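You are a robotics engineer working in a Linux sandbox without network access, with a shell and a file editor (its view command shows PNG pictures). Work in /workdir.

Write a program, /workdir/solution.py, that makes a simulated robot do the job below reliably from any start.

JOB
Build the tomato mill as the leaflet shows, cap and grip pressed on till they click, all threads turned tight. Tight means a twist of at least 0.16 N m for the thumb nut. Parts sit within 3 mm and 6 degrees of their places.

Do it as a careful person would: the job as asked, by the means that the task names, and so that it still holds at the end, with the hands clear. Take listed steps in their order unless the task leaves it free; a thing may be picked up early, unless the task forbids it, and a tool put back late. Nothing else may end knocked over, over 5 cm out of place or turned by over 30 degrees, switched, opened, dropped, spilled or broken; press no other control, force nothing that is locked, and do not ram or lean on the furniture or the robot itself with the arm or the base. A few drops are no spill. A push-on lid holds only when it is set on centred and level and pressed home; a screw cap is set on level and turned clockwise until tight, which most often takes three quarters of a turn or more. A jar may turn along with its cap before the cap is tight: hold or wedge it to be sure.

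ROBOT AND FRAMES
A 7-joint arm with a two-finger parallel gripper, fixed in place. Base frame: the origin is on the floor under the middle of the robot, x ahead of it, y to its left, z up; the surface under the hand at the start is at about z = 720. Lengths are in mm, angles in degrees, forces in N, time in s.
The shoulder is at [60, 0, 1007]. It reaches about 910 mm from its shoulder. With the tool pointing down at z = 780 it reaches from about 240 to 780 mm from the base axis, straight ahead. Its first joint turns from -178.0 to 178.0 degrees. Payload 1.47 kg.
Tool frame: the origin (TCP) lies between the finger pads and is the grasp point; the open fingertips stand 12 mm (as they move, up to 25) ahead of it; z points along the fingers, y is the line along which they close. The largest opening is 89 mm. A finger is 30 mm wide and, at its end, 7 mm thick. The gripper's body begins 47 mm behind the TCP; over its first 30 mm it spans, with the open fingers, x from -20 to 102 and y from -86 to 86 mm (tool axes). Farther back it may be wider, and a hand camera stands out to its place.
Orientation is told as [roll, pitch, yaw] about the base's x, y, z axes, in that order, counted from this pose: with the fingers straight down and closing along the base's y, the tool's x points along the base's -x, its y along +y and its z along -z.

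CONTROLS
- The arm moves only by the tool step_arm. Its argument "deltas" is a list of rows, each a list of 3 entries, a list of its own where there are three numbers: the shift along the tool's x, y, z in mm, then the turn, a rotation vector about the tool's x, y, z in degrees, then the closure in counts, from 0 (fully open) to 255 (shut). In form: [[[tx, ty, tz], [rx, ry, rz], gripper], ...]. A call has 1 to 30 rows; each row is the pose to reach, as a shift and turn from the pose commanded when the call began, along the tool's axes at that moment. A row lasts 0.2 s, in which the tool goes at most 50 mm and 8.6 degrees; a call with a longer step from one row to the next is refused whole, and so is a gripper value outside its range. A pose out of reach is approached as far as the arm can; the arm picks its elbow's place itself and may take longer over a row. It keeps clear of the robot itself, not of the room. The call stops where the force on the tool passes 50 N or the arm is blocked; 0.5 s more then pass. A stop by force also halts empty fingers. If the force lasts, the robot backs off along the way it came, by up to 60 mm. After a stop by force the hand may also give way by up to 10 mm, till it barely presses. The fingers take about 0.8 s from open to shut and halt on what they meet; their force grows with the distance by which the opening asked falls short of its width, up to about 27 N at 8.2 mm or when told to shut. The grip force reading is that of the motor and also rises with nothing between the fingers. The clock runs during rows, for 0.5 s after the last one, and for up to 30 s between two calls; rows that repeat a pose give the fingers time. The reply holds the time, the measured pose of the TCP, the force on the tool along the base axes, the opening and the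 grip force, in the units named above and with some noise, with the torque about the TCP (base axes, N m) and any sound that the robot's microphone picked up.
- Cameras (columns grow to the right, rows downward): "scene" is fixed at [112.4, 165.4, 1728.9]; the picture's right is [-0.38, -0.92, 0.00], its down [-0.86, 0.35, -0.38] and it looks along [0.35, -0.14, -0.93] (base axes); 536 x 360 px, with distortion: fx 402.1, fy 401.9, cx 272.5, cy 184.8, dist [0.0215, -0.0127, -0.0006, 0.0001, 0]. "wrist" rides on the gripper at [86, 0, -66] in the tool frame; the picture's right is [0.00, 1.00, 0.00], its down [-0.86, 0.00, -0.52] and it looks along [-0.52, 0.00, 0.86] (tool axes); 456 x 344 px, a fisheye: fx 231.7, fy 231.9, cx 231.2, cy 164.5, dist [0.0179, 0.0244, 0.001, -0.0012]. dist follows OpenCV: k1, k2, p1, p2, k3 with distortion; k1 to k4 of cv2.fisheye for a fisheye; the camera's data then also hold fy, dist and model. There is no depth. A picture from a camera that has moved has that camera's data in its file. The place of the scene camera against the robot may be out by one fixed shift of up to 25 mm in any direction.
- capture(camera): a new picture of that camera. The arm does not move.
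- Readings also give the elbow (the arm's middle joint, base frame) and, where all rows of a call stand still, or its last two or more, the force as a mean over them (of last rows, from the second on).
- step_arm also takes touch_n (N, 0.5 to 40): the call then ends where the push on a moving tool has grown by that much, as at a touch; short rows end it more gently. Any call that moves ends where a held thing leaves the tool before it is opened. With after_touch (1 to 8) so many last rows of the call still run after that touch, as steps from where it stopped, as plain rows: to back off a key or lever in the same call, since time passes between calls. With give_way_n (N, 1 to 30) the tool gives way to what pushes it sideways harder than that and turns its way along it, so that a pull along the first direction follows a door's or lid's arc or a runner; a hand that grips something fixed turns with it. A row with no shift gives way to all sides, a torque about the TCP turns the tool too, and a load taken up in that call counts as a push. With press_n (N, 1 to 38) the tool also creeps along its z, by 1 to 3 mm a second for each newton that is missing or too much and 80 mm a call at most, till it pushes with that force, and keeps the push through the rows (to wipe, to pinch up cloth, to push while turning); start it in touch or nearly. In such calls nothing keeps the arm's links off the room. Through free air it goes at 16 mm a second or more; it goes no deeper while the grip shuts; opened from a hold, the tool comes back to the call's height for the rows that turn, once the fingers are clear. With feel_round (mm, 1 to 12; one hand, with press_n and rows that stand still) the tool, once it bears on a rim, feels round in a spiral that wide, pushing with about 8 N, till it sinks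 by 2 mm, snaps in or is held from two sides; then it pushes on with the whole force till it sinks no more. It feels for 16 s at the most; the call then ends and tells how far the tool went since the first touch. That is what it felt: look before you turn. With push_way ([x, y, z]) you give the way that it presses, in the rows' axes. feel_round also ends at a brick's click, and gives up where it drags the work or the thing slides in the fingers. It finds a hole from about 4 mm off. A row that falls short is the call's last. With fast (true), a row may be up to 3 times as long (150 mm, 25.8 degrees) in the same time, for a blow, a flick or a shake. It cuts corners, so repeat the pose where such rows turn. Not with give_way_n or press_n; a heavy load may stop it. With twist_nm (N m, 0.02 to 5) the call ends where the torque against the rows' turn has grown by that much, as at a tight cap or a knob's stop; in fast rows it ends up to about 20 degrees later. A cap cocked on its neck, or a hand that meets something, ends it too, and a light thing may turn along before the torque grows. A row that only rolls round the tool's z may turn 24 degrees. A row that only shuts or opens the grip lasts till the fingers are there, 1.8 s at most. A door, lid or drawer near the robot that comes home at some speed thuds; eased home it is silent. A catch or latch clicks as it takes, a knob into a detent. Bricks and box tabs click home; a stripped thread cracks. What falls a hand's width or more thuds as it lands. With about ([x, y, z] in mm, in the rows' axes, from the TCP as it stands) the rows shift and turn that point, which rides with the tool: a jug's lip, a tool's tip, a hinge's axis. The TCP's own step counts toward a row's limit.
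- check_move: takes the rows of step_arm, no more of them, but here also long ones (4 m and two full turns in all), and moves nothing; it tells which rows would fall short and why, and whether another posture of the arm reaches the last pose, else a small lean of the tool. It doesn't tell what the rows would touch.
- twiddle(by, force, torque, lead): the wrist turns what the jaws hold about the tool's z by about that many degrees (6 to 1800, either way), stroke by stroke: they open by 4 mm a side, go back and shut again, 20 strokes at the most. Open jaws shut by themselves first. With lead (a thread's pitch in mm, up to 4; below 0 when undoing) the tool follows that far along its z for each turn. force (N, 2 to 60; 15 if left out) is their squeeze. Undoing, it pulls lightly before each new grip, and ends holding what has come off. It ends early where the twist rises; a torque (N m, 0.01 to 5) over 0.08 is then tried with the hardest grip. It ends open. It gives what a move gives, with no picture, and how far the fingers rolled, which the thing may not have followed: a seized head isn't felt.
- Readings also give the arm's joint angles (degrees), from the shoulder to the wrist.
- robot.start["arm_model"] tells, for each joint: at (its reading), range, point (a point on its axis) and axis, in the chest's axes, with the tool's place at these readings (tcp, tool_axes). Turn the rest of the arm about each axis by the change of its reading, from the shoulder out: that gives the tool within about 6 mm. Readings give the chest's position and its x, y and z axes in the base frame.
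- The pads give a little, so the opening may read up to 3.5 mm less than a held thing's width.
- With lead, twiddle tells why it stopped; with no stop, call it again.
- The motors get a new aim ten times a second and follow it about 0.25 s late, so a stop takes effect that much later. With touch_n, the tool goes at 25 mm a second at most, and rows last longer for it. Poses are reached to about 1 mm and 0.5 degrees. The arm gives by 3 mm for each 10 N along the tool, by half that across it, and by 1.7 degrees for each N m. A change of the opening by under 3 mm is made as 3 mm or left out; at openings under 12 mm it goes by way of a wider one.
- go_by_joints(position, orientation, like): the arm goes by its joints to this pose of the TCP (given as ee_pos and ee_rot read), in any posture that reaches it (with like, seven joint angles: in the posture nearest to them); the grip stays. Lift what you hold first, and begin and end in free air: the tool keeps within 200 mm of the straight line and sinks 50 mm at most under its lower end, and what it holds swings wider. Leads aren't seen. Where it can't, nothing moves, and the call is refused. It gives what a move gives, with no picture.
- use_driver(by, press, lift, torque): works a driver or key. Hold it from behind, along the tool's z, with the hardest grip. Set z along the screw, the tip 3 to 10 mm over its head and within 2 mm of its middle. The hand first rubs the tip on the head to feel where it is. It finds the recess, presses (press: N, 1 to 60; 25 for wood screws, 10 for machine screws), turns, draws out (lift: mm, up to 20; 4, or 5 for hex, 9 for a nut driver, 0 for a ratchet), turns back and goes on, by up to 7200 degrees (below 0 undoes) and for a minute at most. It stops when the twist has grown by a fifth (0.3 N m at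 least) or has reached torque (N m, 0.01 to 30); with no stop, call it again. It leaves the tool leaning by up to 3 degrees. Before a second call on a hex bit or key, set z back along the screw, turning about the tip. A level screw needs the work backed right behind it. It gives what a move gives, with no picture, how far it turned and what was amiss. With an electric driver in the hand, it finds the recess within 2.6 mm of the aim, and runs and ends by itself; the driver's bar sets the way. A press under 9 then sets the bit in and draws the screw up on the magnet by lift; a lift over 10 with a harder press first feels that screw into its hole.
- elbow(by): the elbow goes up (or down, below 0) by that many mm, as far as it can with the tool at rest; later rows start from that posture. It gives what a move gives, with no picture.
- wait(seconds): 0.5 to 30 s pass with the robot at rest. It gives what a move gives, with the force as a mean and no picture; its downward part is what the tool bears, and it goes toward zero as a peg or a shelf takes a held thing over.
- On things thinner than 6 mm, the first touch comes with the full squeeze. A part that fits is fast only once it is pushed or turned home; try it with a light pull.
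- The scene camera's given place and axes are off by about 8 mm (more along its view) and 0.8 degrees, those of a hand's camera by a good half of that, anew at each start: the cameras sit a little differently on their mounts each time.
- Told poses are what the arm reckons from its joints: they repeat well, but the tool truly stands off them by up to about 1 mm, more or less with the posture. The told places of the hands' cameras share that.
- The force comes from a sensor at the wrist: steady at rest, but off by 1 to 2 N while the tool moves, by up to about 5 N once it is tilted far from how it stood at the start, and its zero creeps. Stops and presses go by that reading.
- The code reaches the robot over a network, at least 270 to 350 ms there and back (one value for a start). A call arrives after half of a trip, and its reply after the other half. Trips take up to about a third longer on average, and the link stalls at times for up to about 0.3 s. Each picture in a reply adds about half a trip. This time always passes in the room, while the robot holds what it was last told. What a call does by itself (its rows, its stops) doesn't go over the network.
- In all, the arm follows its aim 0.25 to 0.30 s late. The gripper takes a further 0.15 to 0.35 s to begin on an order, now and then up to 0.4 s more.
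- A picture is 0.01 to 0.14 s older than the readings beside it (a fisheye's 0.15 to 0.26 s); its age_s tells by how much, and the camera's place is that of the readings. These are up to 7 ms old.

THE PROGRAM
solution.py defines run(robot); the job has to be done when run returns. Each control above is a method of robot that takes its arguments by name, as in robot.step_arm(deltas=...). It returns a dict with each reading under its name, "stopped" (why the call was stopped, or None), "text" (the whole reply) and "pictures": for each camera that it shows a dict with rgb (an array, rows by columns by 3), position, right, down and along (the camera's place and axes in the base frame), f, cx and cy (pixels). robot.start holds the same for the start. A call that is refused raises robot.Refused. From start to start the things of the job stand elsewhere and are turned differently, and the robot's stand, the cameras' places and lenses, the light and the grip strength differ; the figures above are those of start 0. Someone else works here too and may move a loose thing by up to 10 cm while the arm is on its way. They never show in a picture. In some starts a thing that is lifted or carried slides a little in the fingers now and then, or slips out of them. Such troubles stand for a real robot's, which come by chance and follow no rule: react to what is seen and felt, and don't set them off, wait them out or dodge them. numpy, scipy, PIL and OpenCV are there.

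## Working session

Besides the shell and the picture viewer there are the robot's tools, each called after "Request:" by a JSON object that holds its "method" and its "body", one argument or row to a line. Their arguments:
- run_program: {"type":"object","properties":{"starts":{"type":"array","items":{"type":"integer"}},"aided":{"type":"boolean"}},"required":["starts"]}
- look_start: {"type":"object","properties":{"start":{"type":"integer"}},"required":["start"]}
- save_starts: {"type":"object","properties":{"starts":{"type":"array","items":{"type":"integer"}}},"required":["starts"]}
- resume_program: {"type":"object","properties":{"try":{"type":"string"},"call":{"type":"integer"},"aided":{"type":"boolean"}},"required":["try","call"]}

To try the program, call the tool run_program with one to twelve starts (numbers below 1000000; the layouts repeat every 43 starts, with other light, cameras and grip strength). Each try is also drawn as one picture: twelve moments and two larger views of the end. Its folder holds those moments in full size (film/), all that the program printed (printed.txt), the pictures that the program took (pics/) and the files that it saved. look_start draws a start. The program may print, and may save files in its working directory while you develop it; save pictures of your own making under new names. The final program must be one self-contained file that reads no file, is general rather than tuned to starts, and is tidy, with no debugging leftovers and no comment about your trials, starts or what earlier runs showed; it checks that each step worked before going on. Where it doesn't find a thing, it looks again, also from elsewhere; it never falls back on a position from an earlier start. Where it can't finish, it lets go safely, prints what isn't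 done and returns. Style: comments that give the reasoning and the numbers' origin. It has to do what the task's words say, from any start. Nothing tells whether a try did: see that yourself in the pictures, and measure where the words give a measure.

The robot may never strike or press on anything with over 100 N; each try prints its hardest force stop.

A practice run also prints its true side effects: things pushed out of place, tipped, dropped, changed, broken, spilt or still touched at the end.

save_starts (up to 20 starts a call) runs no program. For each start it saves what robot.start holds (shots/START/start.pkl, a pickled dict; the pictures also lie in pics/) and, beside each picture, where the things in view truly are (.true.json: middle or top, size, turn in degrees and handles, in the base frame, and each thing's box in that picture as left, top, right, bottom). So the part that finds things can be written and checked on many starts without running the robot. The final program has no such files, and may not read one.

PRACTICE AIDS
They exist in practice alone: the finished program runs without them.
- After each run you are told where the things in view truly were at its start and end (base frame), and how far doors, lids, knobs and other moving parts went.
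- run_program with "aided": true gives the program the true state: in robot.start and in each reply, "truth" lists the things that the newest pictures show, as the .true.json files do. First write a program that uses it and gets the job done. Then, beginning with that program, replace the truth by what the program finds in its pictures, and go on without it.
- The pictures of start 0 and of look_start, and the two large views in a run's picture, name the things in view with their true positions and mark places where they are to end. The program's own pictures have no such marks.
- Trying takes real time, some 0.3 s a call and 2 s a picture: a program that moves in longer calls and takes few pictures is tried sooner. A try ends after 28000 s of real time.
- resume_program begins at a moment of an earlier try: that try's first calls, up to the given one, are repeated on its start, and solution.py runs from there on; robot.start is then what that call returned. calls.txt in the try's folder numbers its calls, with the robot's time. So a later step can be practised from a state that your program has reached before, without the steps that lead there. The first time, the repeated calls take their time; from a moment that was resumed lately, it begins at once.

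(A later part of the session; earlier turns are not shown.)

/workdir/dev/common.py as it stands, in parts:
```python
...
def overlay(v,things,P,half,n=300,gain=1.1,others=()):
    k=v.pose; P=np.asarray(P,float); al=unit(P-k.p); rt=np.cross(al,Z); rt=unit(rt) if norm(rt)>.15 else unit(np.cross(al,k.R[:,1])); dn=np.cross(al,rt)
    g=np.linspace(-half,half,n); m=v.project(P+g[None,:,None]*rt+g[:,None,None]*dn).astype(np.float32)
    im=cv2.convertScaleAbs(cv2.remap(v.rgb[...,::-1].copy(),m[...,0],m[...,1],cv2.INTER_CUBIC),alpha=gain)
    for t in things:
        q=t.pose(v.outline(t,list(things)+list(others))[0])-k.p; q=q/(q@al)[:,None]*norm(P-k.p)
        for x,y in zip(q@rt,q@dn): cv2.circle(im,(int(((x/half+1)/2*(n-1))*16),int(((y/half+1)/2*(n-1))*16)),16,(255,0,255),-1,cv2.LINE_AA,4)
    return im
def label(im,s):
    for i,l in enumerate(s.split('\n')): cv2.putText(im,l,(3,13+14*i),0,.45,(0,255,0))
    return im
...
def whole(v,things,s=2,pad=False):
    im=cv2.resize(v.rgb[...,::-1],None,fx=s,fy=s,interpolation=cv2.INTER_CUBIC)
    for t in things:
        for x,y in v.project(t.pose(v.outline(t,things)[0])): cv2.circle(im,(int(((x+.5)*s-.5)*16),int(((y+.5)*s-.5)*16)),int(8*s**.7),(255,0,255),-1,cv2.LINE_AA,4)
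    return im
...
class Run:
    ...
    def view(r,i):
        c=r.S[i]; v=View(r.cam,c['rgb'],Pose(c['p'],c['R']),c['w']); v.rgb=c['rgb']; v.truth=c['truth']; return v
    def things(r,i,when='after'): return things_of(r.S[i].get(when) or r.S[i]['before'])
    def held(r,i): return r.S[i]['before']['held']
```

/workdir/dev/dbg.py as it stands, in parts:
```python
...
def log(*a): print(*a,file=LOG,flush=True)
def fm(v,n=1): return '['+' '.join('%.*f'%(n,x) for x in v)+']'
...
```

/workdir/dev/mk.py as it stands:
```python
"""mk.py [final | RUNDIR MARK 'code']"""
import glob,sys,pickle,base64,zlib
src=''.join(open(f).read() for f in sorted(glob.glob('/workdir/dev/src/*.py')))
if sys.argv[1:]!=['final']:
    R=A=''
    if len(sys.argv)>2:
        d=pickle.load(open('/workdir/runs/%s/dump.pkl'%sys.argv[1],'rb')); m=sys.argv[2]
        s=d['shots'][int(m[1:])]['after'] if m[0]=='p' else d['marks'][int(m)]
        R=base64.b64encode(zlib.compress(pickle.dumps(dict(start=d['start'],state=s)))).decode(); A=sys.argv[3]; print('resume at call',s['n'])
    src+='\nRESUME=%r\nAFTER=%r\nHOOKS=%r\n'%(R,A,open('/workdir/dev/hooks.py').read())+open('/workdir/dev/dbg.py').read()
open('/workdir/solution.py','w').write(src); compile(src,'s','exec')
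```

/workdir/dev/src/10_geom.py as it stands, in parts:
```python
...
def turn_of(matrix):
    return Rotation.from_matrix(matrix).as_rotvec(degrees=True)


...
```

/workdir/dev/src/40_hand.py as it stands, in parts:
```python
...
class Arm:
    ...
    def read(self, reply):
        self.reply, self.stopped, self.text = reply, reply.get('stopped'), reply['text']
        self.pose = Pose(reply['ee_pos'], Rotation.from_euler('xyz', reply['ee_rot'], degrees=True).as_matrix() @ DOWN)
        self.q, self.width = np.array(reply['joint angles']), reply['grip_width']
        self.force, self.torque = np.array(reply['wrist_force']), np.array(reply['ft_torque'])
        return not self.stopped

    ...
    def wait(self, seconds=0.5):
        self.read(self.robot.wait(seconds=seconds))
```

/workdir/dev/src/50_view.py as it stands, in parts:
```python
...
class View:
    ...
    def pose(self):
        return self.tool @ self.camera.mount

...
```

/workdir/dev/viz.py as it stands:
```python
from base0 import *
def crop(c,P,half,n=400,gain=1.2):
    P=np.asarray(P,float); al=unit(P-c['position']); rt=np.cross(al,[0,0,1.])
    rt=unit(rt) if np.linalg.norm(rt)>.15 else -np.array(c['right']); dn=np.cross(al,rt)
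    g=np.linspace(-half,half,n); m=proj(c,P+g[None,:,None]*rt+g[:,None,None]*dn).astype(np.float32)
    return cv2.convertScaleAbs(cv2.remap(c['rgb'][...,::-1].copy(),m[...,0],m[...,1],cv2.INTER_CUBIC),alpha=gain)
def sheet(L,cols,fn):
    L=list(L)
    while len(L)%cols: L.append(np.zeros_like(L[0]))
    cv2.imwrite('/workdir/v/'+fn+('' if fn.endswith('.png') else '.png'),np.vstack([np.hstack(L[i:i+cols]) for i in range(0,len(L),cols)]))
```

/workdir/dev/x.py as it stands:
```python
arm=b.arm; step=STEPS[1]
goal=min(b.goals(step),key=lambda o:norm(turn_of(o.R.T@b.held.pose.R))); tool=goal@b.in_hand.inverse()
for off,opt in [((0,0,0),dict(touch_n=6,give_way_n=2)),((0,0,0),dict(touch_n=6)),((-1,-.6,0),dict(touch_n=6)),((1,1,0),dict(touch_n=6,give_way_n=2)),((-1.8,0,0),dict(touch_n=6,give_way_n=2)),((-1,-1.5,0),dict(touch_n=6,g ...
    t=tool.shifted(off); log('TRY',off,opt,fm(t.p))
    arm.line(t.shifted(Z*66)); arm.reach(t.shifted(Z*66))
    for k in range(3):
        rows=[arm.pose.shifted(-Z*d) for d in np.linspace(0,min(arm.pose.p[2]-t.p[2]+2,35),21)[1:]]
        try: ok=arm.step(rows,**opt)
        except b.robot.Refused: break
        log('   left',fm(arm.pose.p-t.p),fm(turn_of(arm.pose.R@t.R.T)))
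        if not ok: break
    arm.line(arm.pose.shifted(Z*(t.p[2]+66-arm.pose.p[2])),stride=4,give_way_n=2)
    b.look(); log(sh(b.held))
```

```bash
cd /workdir/dev; cat > x0.py <<'EOF'
arm=b.arm; R0=arm.pose.R.copy(); p0=arm.pose.p.copy(); C=np.zeros(3)
def mv(d,n=1,**o):
    global C
    d=np.array(d,float); rows=[[(R0.T@d*s).tolist(),[0,0,0],arm.counts] for s in np.linspace(0,1,n+1)[1:]]
    arm.read(b.robot.step_arm(deltas=rows,**o)); C=C+d; log('    cmd',fm(C,2),'err',fm(arm.pose.p-p0-C,2),fm(turn_of(arm.pose.R@R0.T),2))
globals().update(C=C,R0=R0,p0=p0,arm=arm)
for k in range(4): mv((0,0,0))
for k in range(3): mv((0,0,0),4)
for k in range(6): mv((.3,0,0))
for k in range(6): mv((-.3,0,0))
for k in range(4): mv((0,1,0))
for k in range(4): mv((0,-1,0))
for k in range(4): mv((0,0,-3),3)
for k in range(4): mv((0,0,3),3)
for k in range(3): mv((0,0,-4),4,touch_n=5)
for k in range(2): arm.wait(1); log(fm(arm.pose.p-p0,2))
EOF
cat x0.py x.py > xx.py; python mk.py 011_start2 p17 "$(cat xx.py)"
```

```text
resume at call 64
```

Request:
{"method": "resume_program", "body": {
  "try": "011_start2",
  "call": 64,
  "aided": true
}}

```text
start 2: the program ran to its end; ended at 160 s after 1 calls; force stops 0; side effects: tm hopper is still touched; picture: runs/012_start2/film.png
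truly, at the start (base frame, mm): mill stand middle [464.0, 88.0, 808.0], turned -114.0 degrees; catch bowl middle [607.0, 320.0, 755.0], turned -135.0 degrees; red hopper middle [427.0, 388.0, 762.0], turned -90.0 degrees; sieve disc middle [602.0, 467.0, 741.0], turned -90.0 degrees; mill paddle middle [483.0, -268.0, 793.0], turned 15.0 degrees; press weight middle [439.0, -181.0, 738.0], turned 23.0 degrees; orange sleeve middle [559.0, -272.0, 740.0], turned -48.0 degrees; orange sleeve middle [408.0, -114.0, 740.0], turned -101.0 degrees; bridge bar middle [295.0, -123.0, 735.0], turned 91.0 degrees; flanged bush middle [593.0, -160.0, 740.0], turned 44.0 degrees; mill crank middle [367.0, -241.0, 747.0], turned 72.0 degrees; thumb nut middle [591.0, -87.0, 737.0], turned 150.0 degrees; thumb nut middle [518.0, -150.0, 737.0], turned 138.0 degrees; red cap middle [449.0, -100.0, 738.0], turned -115.0 degrees; wooden grip middle [367.0, -107.0, 741.0], turned 67.0 degrees; mill parts board middle [449.0, -197.0, 733.0], turned -88.0 degrees
truly, at the end (base frame, mm): mill stand middle [463.0, 87.0, 808.0], turned -114.0 degrees; catch bowl middle [463.0, 85.0, 757.0], turned -137.0 degrees; red hopper middle [465.0, 88.0, 906.0], turned -115.0 degrees; sieve disc middle [602.0, 467.0, 741.0], turned -90.0 degrees; mill paddle middle [483.0, -268.0, 793.0], turned 15.0 degrees; press weight middle [439.0, -181.0, 738.0], turned 23.0 degrees; orange sleeve middle [559.0, -272.0, 740.0], turned -48.0 degrees; orange sleeve middle [408.0, -114.0, 740.0], turned -101.0 degrees; bridge bar middle [295.0, -123.0, 735.0], turned 91.0 degrees; flanged bush middle [593.0, -160.0, 740.0], turned 44.0 degrees; thumb nut middle [591.0, -87.0, 737.0], turned 150.0 degrees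; thumb nut middle [518.0, -150.0, 737.0], turned 138.0 degrees; red cap middle [449.0, -100.0, 738.0], turned -115.0 degrees; wooden grip middle [367.0, -107.0, 741.0], turned 67.0 degrees; mill leaflet middle [820.0, -53.0, 853.0], turned -92.0 degrees; mill parts board middle [449.0, -197.0, 733.0], turned -88.0 degrees
Traceback (most recent call last):
  File "solution.py", line 1278, in run
    b.arm.wait(0.5); exec(AFTER,globals(),{'b':b})
                     ~~~~^^^^^^^^^^^^^^^^^^^^^^^^^
  File "<string>", line 7, in <module>
  File "<string>", line 5, in mv
NameError: name 'b' is not defined
```

```bash
cd /workdir/dev; sed -i "s/exec(AFTER,globals(),{'b':b})/exec(AFTER,dict(globals(),b=b))/" dbg.py; python mk.py 011_start2 p17 "$(cat xx.py)"
```

```text
resume at call 64
```

Request:
{"method": "resume_program", "body": {
  "try": "011_start2",
  "call": 64,
  "aided": true
}}

```text
start 2: the program ran to its end; ended at 330 s after 90 calls; force stops 0; side effects: tm hopper is still touched; picture: runs/013_start2/film.png
truly, at the start (base frame, mm): mill stand middle [464.0, 88.0, 808.0], turned -114.0 degrees; catch bowl middle [607.0, 320.0, 755.0], turned -135.0 degrees; red hopper middle [427.0, 388.0, 762.0], turned -90.0 degrees; sieve disc middle [602.0, 467.0, 741.0], turned -90.0 degrees; mill paddle middle [483.0, -268.0, 793.0], turned 15.0 degrees; press weight middle [439.0, -181.0, 738.0], turned 23.0 degrees; orange sleeve middle [559.0, -272.0, 740.0], turned -48.0 degrees; orange sleeve middle [408.0, -114.0, 740.0], turned -101.0 degrees; bridge bar middle [295.0, -123.0, 735.0], turned 91.0 degrees; flanged bush middle [593.0, -160.0, 740.0], turned 44.0 degrees; mill crank middle [367.0, -241.0, 747.0], turned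 72.0 degrees; thumb nut middle [591.0, -87.0, 737.0], turned 150.0 degrees; thumb nut middle [518.0, -150.0, 737.0], turned 138.0 degrees; red cap middle [449.0, -100.0, 738.0], turned -115.0 degrees; wooden grip middle [367.0, -107.0, 741.0], turned 67.0 degrees; mill parts board middle [449.0, -197.0, 733.0], turned -88.0 degrees
truly, at the end (base frame, mm): mill stand middle [463.0, 87.0, 808.0], turned -114.0 degrees; catch bowl middle [464.0, 85.0, 757.0], turned -137.0 degrees; red hopper middle [465.0, 86.0, 880.0], turned -115.0 degrees; sieve disc middle [602.0, 467.0, 741.0], turned -90.0 degrees; mill paddle middle [483.0, -268.0, 793.0], turned 15.0 degrees; press weight middle [439.0, -181.0, 738.0], turned 23.0 degrees; orange sleeve middle [559.0, -272.0, 740.0], turned -48.0 degrees; bridge bar middle [295.0, -123.0, 735.0], turned 91.0 degrees; flanged bush middle [593.0, -160.0, 740.0], turned 44.0 degrees; thumb nut middle [591.0, -87.0, 737.0], turned 150.0 degrees; thumb nut middle [518.0, -150.0, 737.0], turned 138.0 degrees; red cap middle [449.0, -100.0, 738.0], turned -115.0 degrees; wooden grip middle [367.0, -107.0, 741.0], turned 67.0 degrees; mill leaflet middle [820.0, -53.0, 853.0], turned -92.0 degrees; mill parts board middle [449.0, -197.0, 733.0], turned -88.0 degrees; hopper board middle [502.0, 388.0, 725.0], turned -90.0 degrees
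```

```bash
cd /workdir/runs; d=$(ls -d */ | tail -1); echo $d; awk '/TRY/{p=1} !p && /cmd/ || p' $d/log.txt | cut -c1-190
```

```text
013_start2/
    cmd [0.00 0.00 0.00] err [0.00 0.00 -0.10] [0.00 0.00 0.00]
    cmd [0.00 0.00 0.00] err [0.00 0.00 -0.10] [0.00 0.00 0.00]
    cmd [0.00 0.00 0.00] err [0.00 0.00 -0.10] [0.00 0.00 0.00]
    cmd [0.00 0.00 0.00] err [0.00 0.00 -0.10] [0.00 0.00 0.00]
    cmd [0.00 0.00 0.00] err [0.00 0.00 -0.10] [0.00 0.00 0.00]
    cmd [0.00 0.00 0.00] err [0.00 0.00 -0.10] [0.00 0.00 0.00]
    cmd [0.00 0.00 0.00] err [0.00 0.00 -0.10] [0.00 0.00 0.00]
    cmd [0.30 0.00 0.00] err [-0.30 0.00 -0.10] [0.00 0.00 0.00]
    cmd [0.60 0.00 0.00] err [0.60 -0.60 0.20] [0.00 0.00 0.00]
    cmd [0.90 0.00 0.00] err [0.20 -0.50 0.20] [0.00 0.00 0.00]
    cmd [1.20 0.00 0.00] err [-0.10 -0.50 0.10] [0.00 0.00 0.00]
    cmd [1.50 0.00 0.00] err [0.40 -0.90 -0.70] [0.04 0.09 -0.00]
    cmd [1.80 0.00 0.00] err [0.60 0.10 -0.10] [0.00 0.00 0.00]
    cmd [1.50 0.00 0.00] err [0.90 0.00 -0.30] [0.00 0.00 0.00]
    cmd [1.20 0.00 0.00] err [-0.10 -0.60 0.00] [0.00 0.00 0.00]
    cmd [0.90 0.00 0.00] err [0.30 -0.50 -0.10] [0.00 0.00 0.00]
    cmd [0.60 0.00 0.00] err [0.60 -0.50 0.00] [0.00 0.00 0.00]
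    cmd [0.30 0.00 0.00] err [0.90 -0.50 -0.10] [0.00 0.00 0.00]
    cmd [-0.00 0.00 0.00] err [0.30 -0.10 -0.80] [0.00 0.00 0.00]
    cmd [-0.00 1.00 0.00] err [0.80 0.00 -0.10] [0.00 0.00 0.00]
    cmd [-0.00 2.00 0.00] err [0.20 0.50 0.20] [0.00 0.00 0.00]
    cmd [-0.00 3.00 0.00] err [0.40 -0.20 -0.80] [0.04 0.09 -0.10]
    cmd [-0.00 4.00 0.00] err [-0.70 -0.30 0.00] [0.09 -0.04 0.00]
    cmd [-0.00 3.00 0.00] err [0.80 0.00 0.00] [0.00 0.00 0.00]
    cmd [-0.00 2.00 0.00] err [0.10 -0.10 0.50] [0.00 0.00 -0.10]
    cmd [-0.00 1.00 0.00] err [-0.30 -0.20 -0.10] [0.00 0.00 -0.10]
    cmd [-0.00 0.00 0.00] err [0.70 -0.30 0.20] [0.09 -0.04 -0.10]
    cmd [-0.00 0.00 -3.00] err [-0.40 -0.20 -0.60] [0.04 0.09 -0.10]
    cmd [-0.00 0.00 -6.00] err [0.40 0.10 0.00] [0.04 0.09 -0.00]
    cmd [-0.00 0.00 -9.00] err [0.30 0.10 -0.80] [0.04 0.09 -0.00]
    cmd [-0.00 0.00 -12.00] err [0.70 -0.10 0.00] [0.00 0.00 -0.10]
    cmd [-0.00 0.00 -9.00] err [0.50 0.20 -0.50] [0.09 -0.04 0.00]
    cmd [-0.00 0.00 -6.00] err [0.60 0.20 0.30] [0.09 -0.04 0.00]
    cmd [-0.00 0.00 -3.00] err [0.40 -0.10 -0.20] [0.00 0.00 0.00]
    cmd [-0.00 0.00 0.00] err [0.40 0.20 0.40] [0.09 -0.04 0.00]
    cmd [-0.00 0.00 -4.00] err [0.40 0.20 0.20] [0.04 0.09 -0.00]
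    cmd [-0.00 0.00 -8.00] err [0.30 0.10 -0.40] [0.04 0.09 -0.00]
    cmd [-0.00 0.00 -12.00] err [0.70 0.00 0.10] [0.04 0.09 -0.00]
TRY (0, 0, 0) {'touch_n': 6, 'give_way_n': 2} [526.5 59.1 846.3]
  #106 213s step1  p [525.8 58.9 912.5] F [0.3 0.5 -1.9] T [-0.16 -0.10 0.03] w 4.8  
  #107 214s step2  p [526.5 59.5 911.7] F [0.3 0.5 -1.8] T [-0.16 -0.12 0.04] w 4.8  
  #108 215s step2  p [526.1 59.0 911.7] F [0.4 0.5 -1.9] T [-0.16 -0.09 0.03] w 4.8  
  #109 220s step20 {'touch_n': 6, 'give_way_n': 2} p [526.3 59.0 877.0] F [-0.7 1.3 -2.0] T [-0.17 -0.11 0.14] w 4.8  
   left [-0.2 -0.1 30.7] [0.7 0.5 0.6]
  #110 225s step20 {'touch_n': 6, 'give_way_n': 2} p [526.2 59.3 845.6] F [-1.2 0.8 0.9] T [-0.23 0.12 0.10] w 4.8  
   left [-0.3 0.2 -0.7] [0.4 0.7 0.5]
  #111 230s step20 {'touch_n': 6, 'give_way_n': 2} p [526.2 59.3 845.2] F [-3.7 1.2 3.3] T [-0.18 0.18 0.09] w 4.8  
   left [-0.3 0.2 -1.1] [0.6 0.9 0.5]
  #112 234s step17 {'give_way_n': 2} p [526.4 58.2 909.9] F [-2.3 0.2 -3.3] T [-0.12 -0.14 -0.07] w 4.8  
  #113 picture 0
hopper [465.9 87.2 879.9] tilt 3.8 yaw -114.5 err [-0.1 0.2 -0.1] true tilt 4 yaw -115
TRY (0, 0, 0) {'touch_n': 6} [526.5 59.1 846.3]
  #114 236s step1  p [527.0 60.0 913.1] F [0.0 0.3 -1.7] T [-0.14 -0.16 0.02] w 4.8  
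  #115 238s step2  p [526.4 59.2 912.1] F [0.5 0.3 -1.8] T [-0.13 -0.08 0.04] w 4.8  
  #116 240s step20 {'touch_n': 6} p [526.2 59.0 903.1] F [-0.2 -0.2 -1.6] T [-0.16 -0.10 0.06] w 4.8 STOP stopped in row 8: touch 
   left [-0.3 -0.1 56.8] [0.1 0.2 0.1]
  #117 241s step3 {'give_way_n': 2} p [526.6 59.2 912.7] F [0.4 0.4 -1.8] T [-0.15 -0.10 0.04] w 4.8  
  #118 picture 1
hopper [464.2 87.9 886.6] tilt 0.2 yaw -114.5 err [-0.8 -0.1 -0.4] true tilt 2 yaw -115
TRY (-1, -0.6, 0) {'touch_n': 6} [525.5 58.5 846.3]
  #119 243s step1  p [525.2 58.3 911.3] F [0.3 0.1 -2.3] T [-0.09 -0.07 0.02] w 4.8  
  #120 244s step2  p [525.5 58.3 913.7] F [0.6 0.1 -2.0] T [-0.10 -0.07 0.03] w 4.8  
  #121 246s step2  p [525.7 58.4 911.6] F [0.3 0.1 -2.0] T [-0.11 -0.10 0.03] w 4.8  
  #122 249s step20 {'touch_n': 6} p [525.9 58.7 898.4] F [0.6 -0.3 0.3] T [0.07 -0.01 0.10] w 4.8 STOP stopped in row 11: touch 
   left [0.4 0.2 52.1] [0.6 0.2 0.4]
  #123 250s step4 {'give_way_n': 2} p [525.4 59.3 911.5] F [0.6 0.3 -1.8] T [-0.17 0.00 0.05] w 4.8  
  #124 picture 2
hopper [463.1 87.6 884.8] tilt 0.3 yaw -114.3 err [-0.9 -1.4 -0.2] true tilt 3 yaw -116
TRY (1, 1, 0) {'touch_n': 6, 'give_way_n': 2} [527.5 60.1 846.3]
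  #125 252s step1  p [528.1 59.3 912.2] F [0.5 0.1 -2.1] T [-0.11 -0.07 0.02] w 4.8  
  #126 254s step2  p [526.5 60.2 912.4] F [0.3 0.5 -2.2] T [-0.16 -0.09 0.04] w 4.8  
  #127 256s step2  p [527.6 60.0 912.6] F [0.5 0.3 -2.2] T [-0.13 -0.07 0.03] w 4.8  
  #128 259s step20 {'touch_n': 6, 'give_way_n': 2} p [528.0 60.7 903.5] F [0.4 0.5 0.0] T [-0.13 0.06 0.04] w 4.8 STOP stopped in row 9: touch 
   left [0.5 0.6 57.2] [-0.0 1.8 0.0]
  #129 260s step3 {'give_way_n': 2} p [528.0 61.0 912.1] F [0.2 0.5 -2.5] T [-0.15 -0.10 0.05] w 4.8  
  #130 picture 3
hopper [465.0 89.6 887.4] tilt 1.6 yaw -114.5 err [-0.0 -0.4 0.4] true tilt 1 yaw -115
TRY (-1.8, 0, 0) {'touch_n': 6, 'give_way_n': 2} [524.7 59.1 846.3]
  #131 262s step1  p [524.5 58.9 912.3] F [0.2 0.2 -1.7] T [-0.12 -0.13 0.03] w 4.8  
  #132 263s step2  p [524.5 59.1 912.2] F [0.3 0.4 -2.0] T [-0.14 -0.09 0.04] w 4.8  
  #133 264s step2  p [525.0 60.2 911.8] F [0.4 0.5 -2.2] T [-0.14 -0.08 0.03] w 4.8  
  #134 269s step20 {'touch_n': 6, 'give_way_n': 2} p [525.1 59.3 876.8] F [0.9 0.1 -2.0] T [-0.14 -0.08 0.10] w 4.8  
   left [0.4 0.2 30.5] [-0.0 0.8 -0.2]
  #135 274s step20 {'touch_n': 6, 'give_way_n': 2} p [525.3 59.4 845.4] F [-0.2 0.2 0.9] T [0.15 -0.03 0.12] w 4.8  
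   left [0.6 0.3 -0.9] [0.2 0.9 -0.0]
  #136 279s step20 {'touch_n': 6, 'give_way_n': 2} p [525.3 59.2 844.9] F [-0.3 0.1 3.2] T [0.12 0.09 0.13] w 4.8  
   left [0.6 0.1 -1.4] [0.2 1.0 -0.0]
  #137 284s step17 {'give_way_n': 2} p [525.5 59.9 910.1] F [0.1 0.2 -2.0] T [-0.10 -0.09 0.04] w 4.8  
  #138 picture 4
hopper [463.9 87.2 880.8] tilt 3.4 yaw -114.7 err [-0.1 0.2 -0.2] true tilt 3 yaw -115
TRY (-1, -1.5, 0) {'touch_n': 6, 'give_way_n': 1} [525.5 57.6 846.3]
  #139 285s step1  p [526.3 57.6 912.7] F [0.4 0.4 -2.1] T [-0.15 -0.08 0.03] w 4.8  
  #140 286s step2  p [524.7 57.5 912.2] F [0.4 0.7 -2.5] T [-0.19 -0.06 0.06] w 4.8  
  #141 288s step2  p [525.3 58.3 912.0] F [0.5 0.7 -2.2] T [-0.18 -0.08 0.05] w 4.8  
  #142 292s step20 {'touch_n': 6, 'give_way_n': 1} p [525.1 57.8 877.0] F [0.6 1.0 -1.7] T [-0.16 -0.03 0.10] w 4.8  
   left [-0.4 0.2 30.7] [0.4 0.2 0.1]
  #143 297s step20 {'touch_n': 6, 'give_way_n': 1} p [525.1 58.1 846.0] F [-0.3 0.8 1.9] T [-0.28 0.22 0.06] w 4.8  
   left [-0.4 0.5 -0.3] [0.5 0.1 0.1]
  #144 302s step20 {'touch_n': 6, 'give_way_n': 1} p [525.0 58.2 845.0] F [0.1 1.1 3.2] T [-0.23 0.23 0.05] w 4.8  
   left [-0.5 0.6 -1.3] [0.9 0.4 0.1]
  #145 307s step17 {'give_way_n': 2} p [524.4 57.8 911.0] F [0.3 0.3 -1.9] T [-0.13 -0.08 0.03] w 4.8  
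  #146 picture 5
hopper [464.7 87.7 880.3] tilt 5.4 yaw -114.7 err [-0.3 0.7 0.3] true tilt 5 yaw -115
TRY (0, 0, 0) {'touch_n': 6, 'give_way_n': 1} [526.5 59.1 846.3]
  #147 308s step1  p [526.5 59.0 912.5] F [0.2 0.7 -2.2] T [-0.18 -0.11 0.04] w 4.8  
  #148 310s step2  p [526.4 59.1 911.3] F [0.3 0.3 -2.1] T [-0.14 -0.10 0.03] w 4.8  
  #149 311s step2  p [526.6 59.2 912.9] F [0.5 0.4 -2.1] T [-0.15 -0.07 0.04] w 4.8  
  #150 316s step20 {'touch_n': 6, 'give_way_n': 1} p [526.1 59.0 877.8] F [0.2 0.4 -2.0] T [-0.16 -0.09 0.07] w 4.8  
   left [-0.4 -0.1 31.5] [0.1 -0.1 0.1]
  #151 320s step20 {'touch_n': 6, 'give_way_n': 1} p [526.3 59.2 846.0] F [-1.6 0.6 3.3] T [0.07 0.06 0.11] w 4.8  
   left [-0.2 0.1 -0.3] [0.6 0.2 0.2]
  #152 325s step20 {'touch_n': 6, 'give_way_n': 1} p [526.0 59.4 845.0] F [-1.7 0.5 4.2] T [0.11 0.09 0.08] w 4.8  
   left [-0.5 0.3 -1.3] [0.5 0.5 0.3]
  #153 330s step17 {'give_way_n': 2} p [525.8 59.7 909.9] F [0.2 0.4 -1.7] T [-0.14 -0.11 0.03] w 4.8  
  #154 picture 6
hopper [464.4 86.7 880.0] tilt 3.5 yaw -114.3 err [-0.6 -0.3 -0.0] true tilt 5 yaw -115
```

```bash
cd /workdir/dev; cat > q1.py <<'EOF'
from common import *
r=Run('011_start0'); ims=[]
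for i in (61,66,71,76,77,82):
    v=r.view(i); T=r.things(i,'before')
    ims.append(label(cv2.convertScaleAbs(whole(v,[],1.15),alpha=1.3),str(i)))
sheet(ims,3,'a')
EOF
OMP_NUM_THREADS=1 python q1.py
```

```text
(no output)
```

View /workdir/v/a.png

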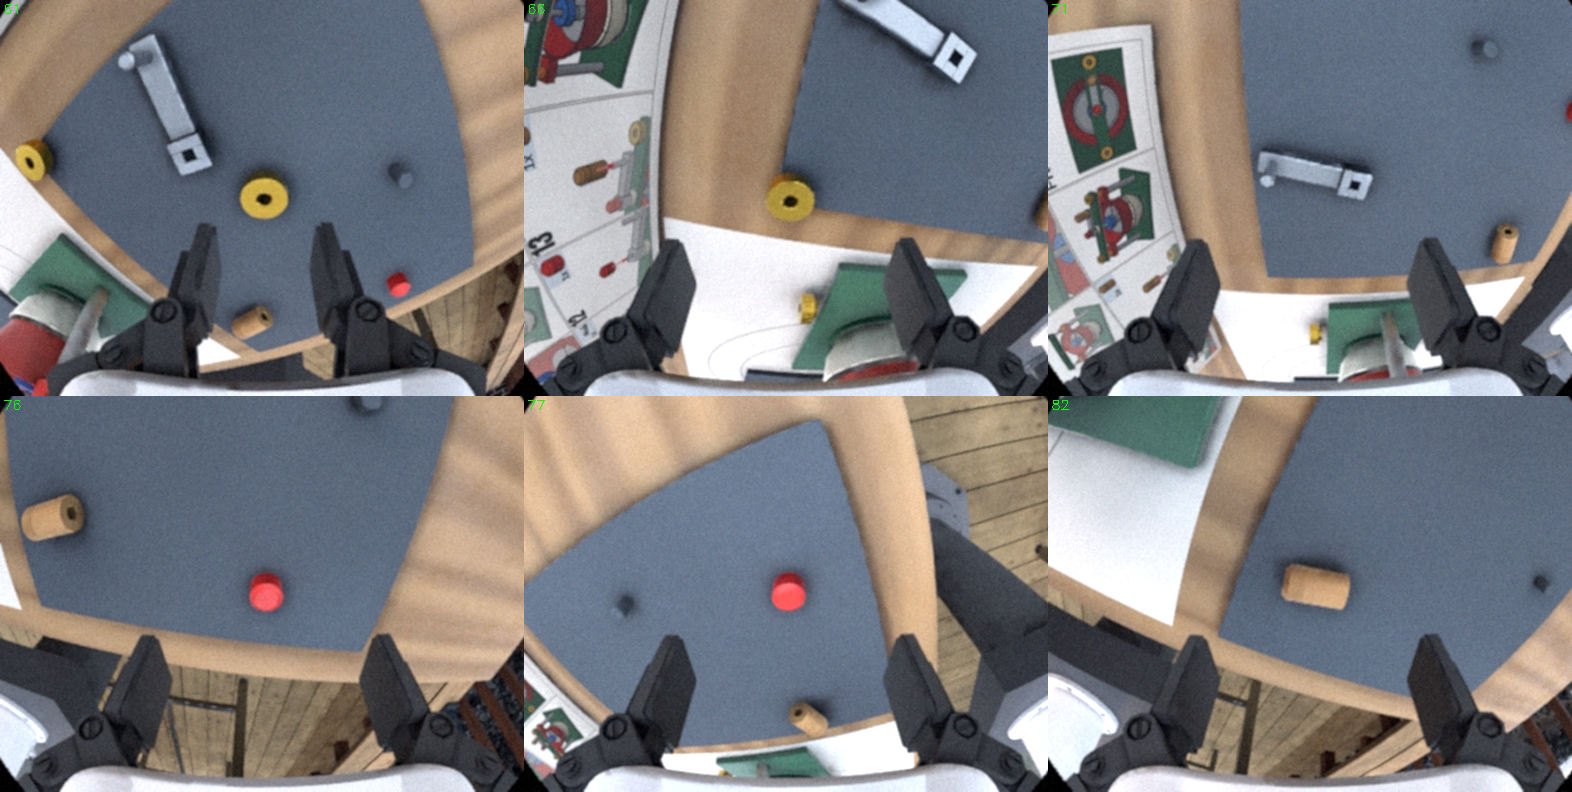

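```bash
cd /workdir/dev; cat > q1.py <<'EOF'
from common import *
r=Run('011_start0'); ims=[]
g=[t for t in r.things(84,'after') if t.kind=='grip'][0]
for i in (76,82,83,84):
    v=r.view(i); ims.append(label(overlay(v,[g],g.middle,28,380,1.4),str(i)))
v=r.view(85); T=r.things(85,'before'); h=T[r.held(85)]; ims.append(overlay(v,[h],h.middle,28,380,2.4))
for i in (66,71,79):
    v=r.view(i); ims.append(overlay(v,[],(562,-51,734),28,380,1.1))
sheet(ims,4,'a')
EOF
OMP_NUM_THREADS=1 python q1.py
```

```text
(no output)
```

View /workdir/v/a.png

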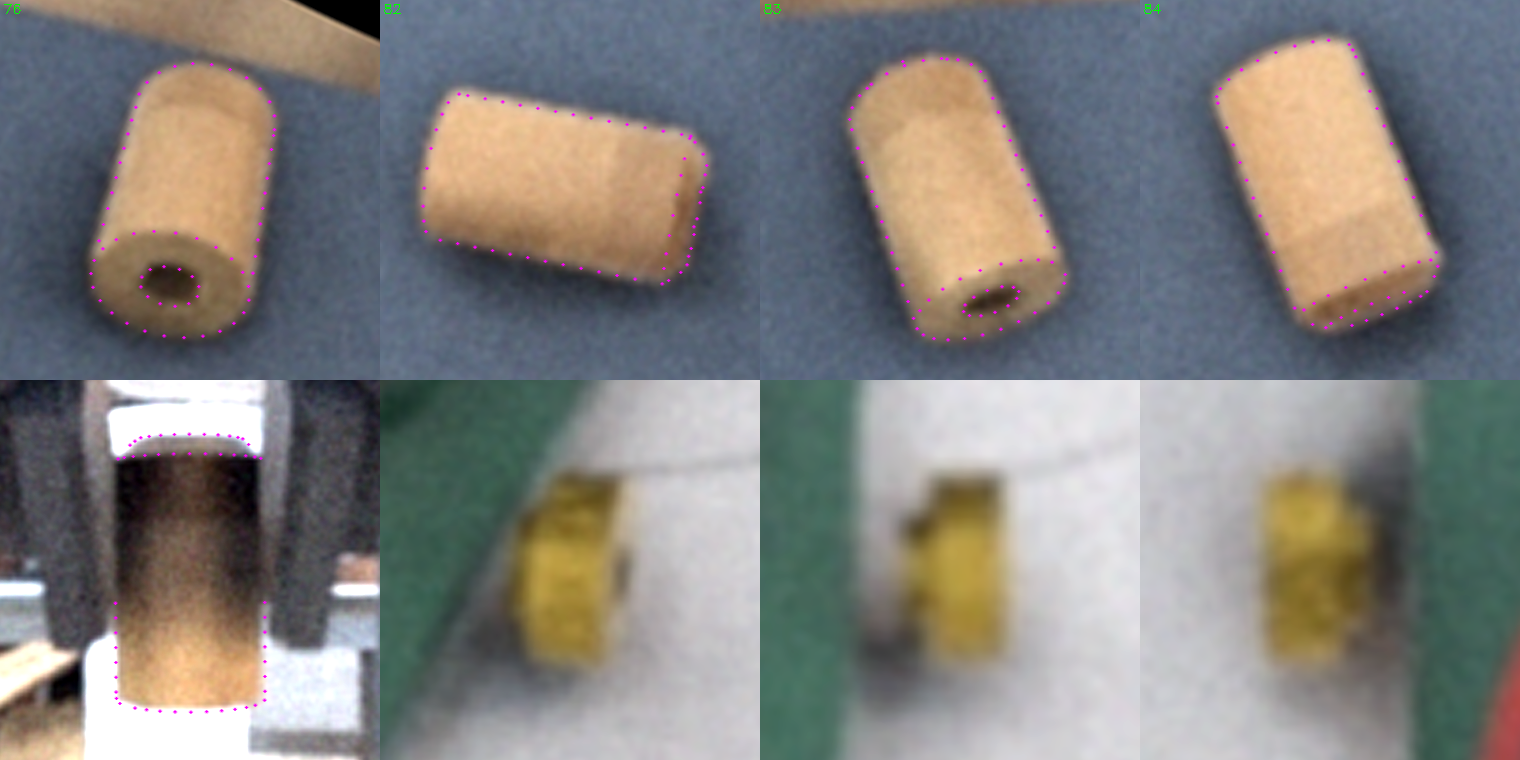

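```bash
cd /workdir/dev; cat > q1.py <<'EOF'
from common import *
ims=[]
for name in ('011_start0','011_start2'):
    r=Run(name)
    for i in (6,9,11,13):
        v=r.view(i); T=r.things(i,'after'); g=[t for t in T if t.kind==('stand' if i==6 else 'bowl')][0]
        ims.append(label(overlay(v,[g],g.pose(Z*(10 if i==6 else 28)),65,390,1.15,others=T),str(i)))
sheet(ims,4,'a')
EOF
OMP_NUM_THREADS=1 python q1.py
```

```text
(no output)
```

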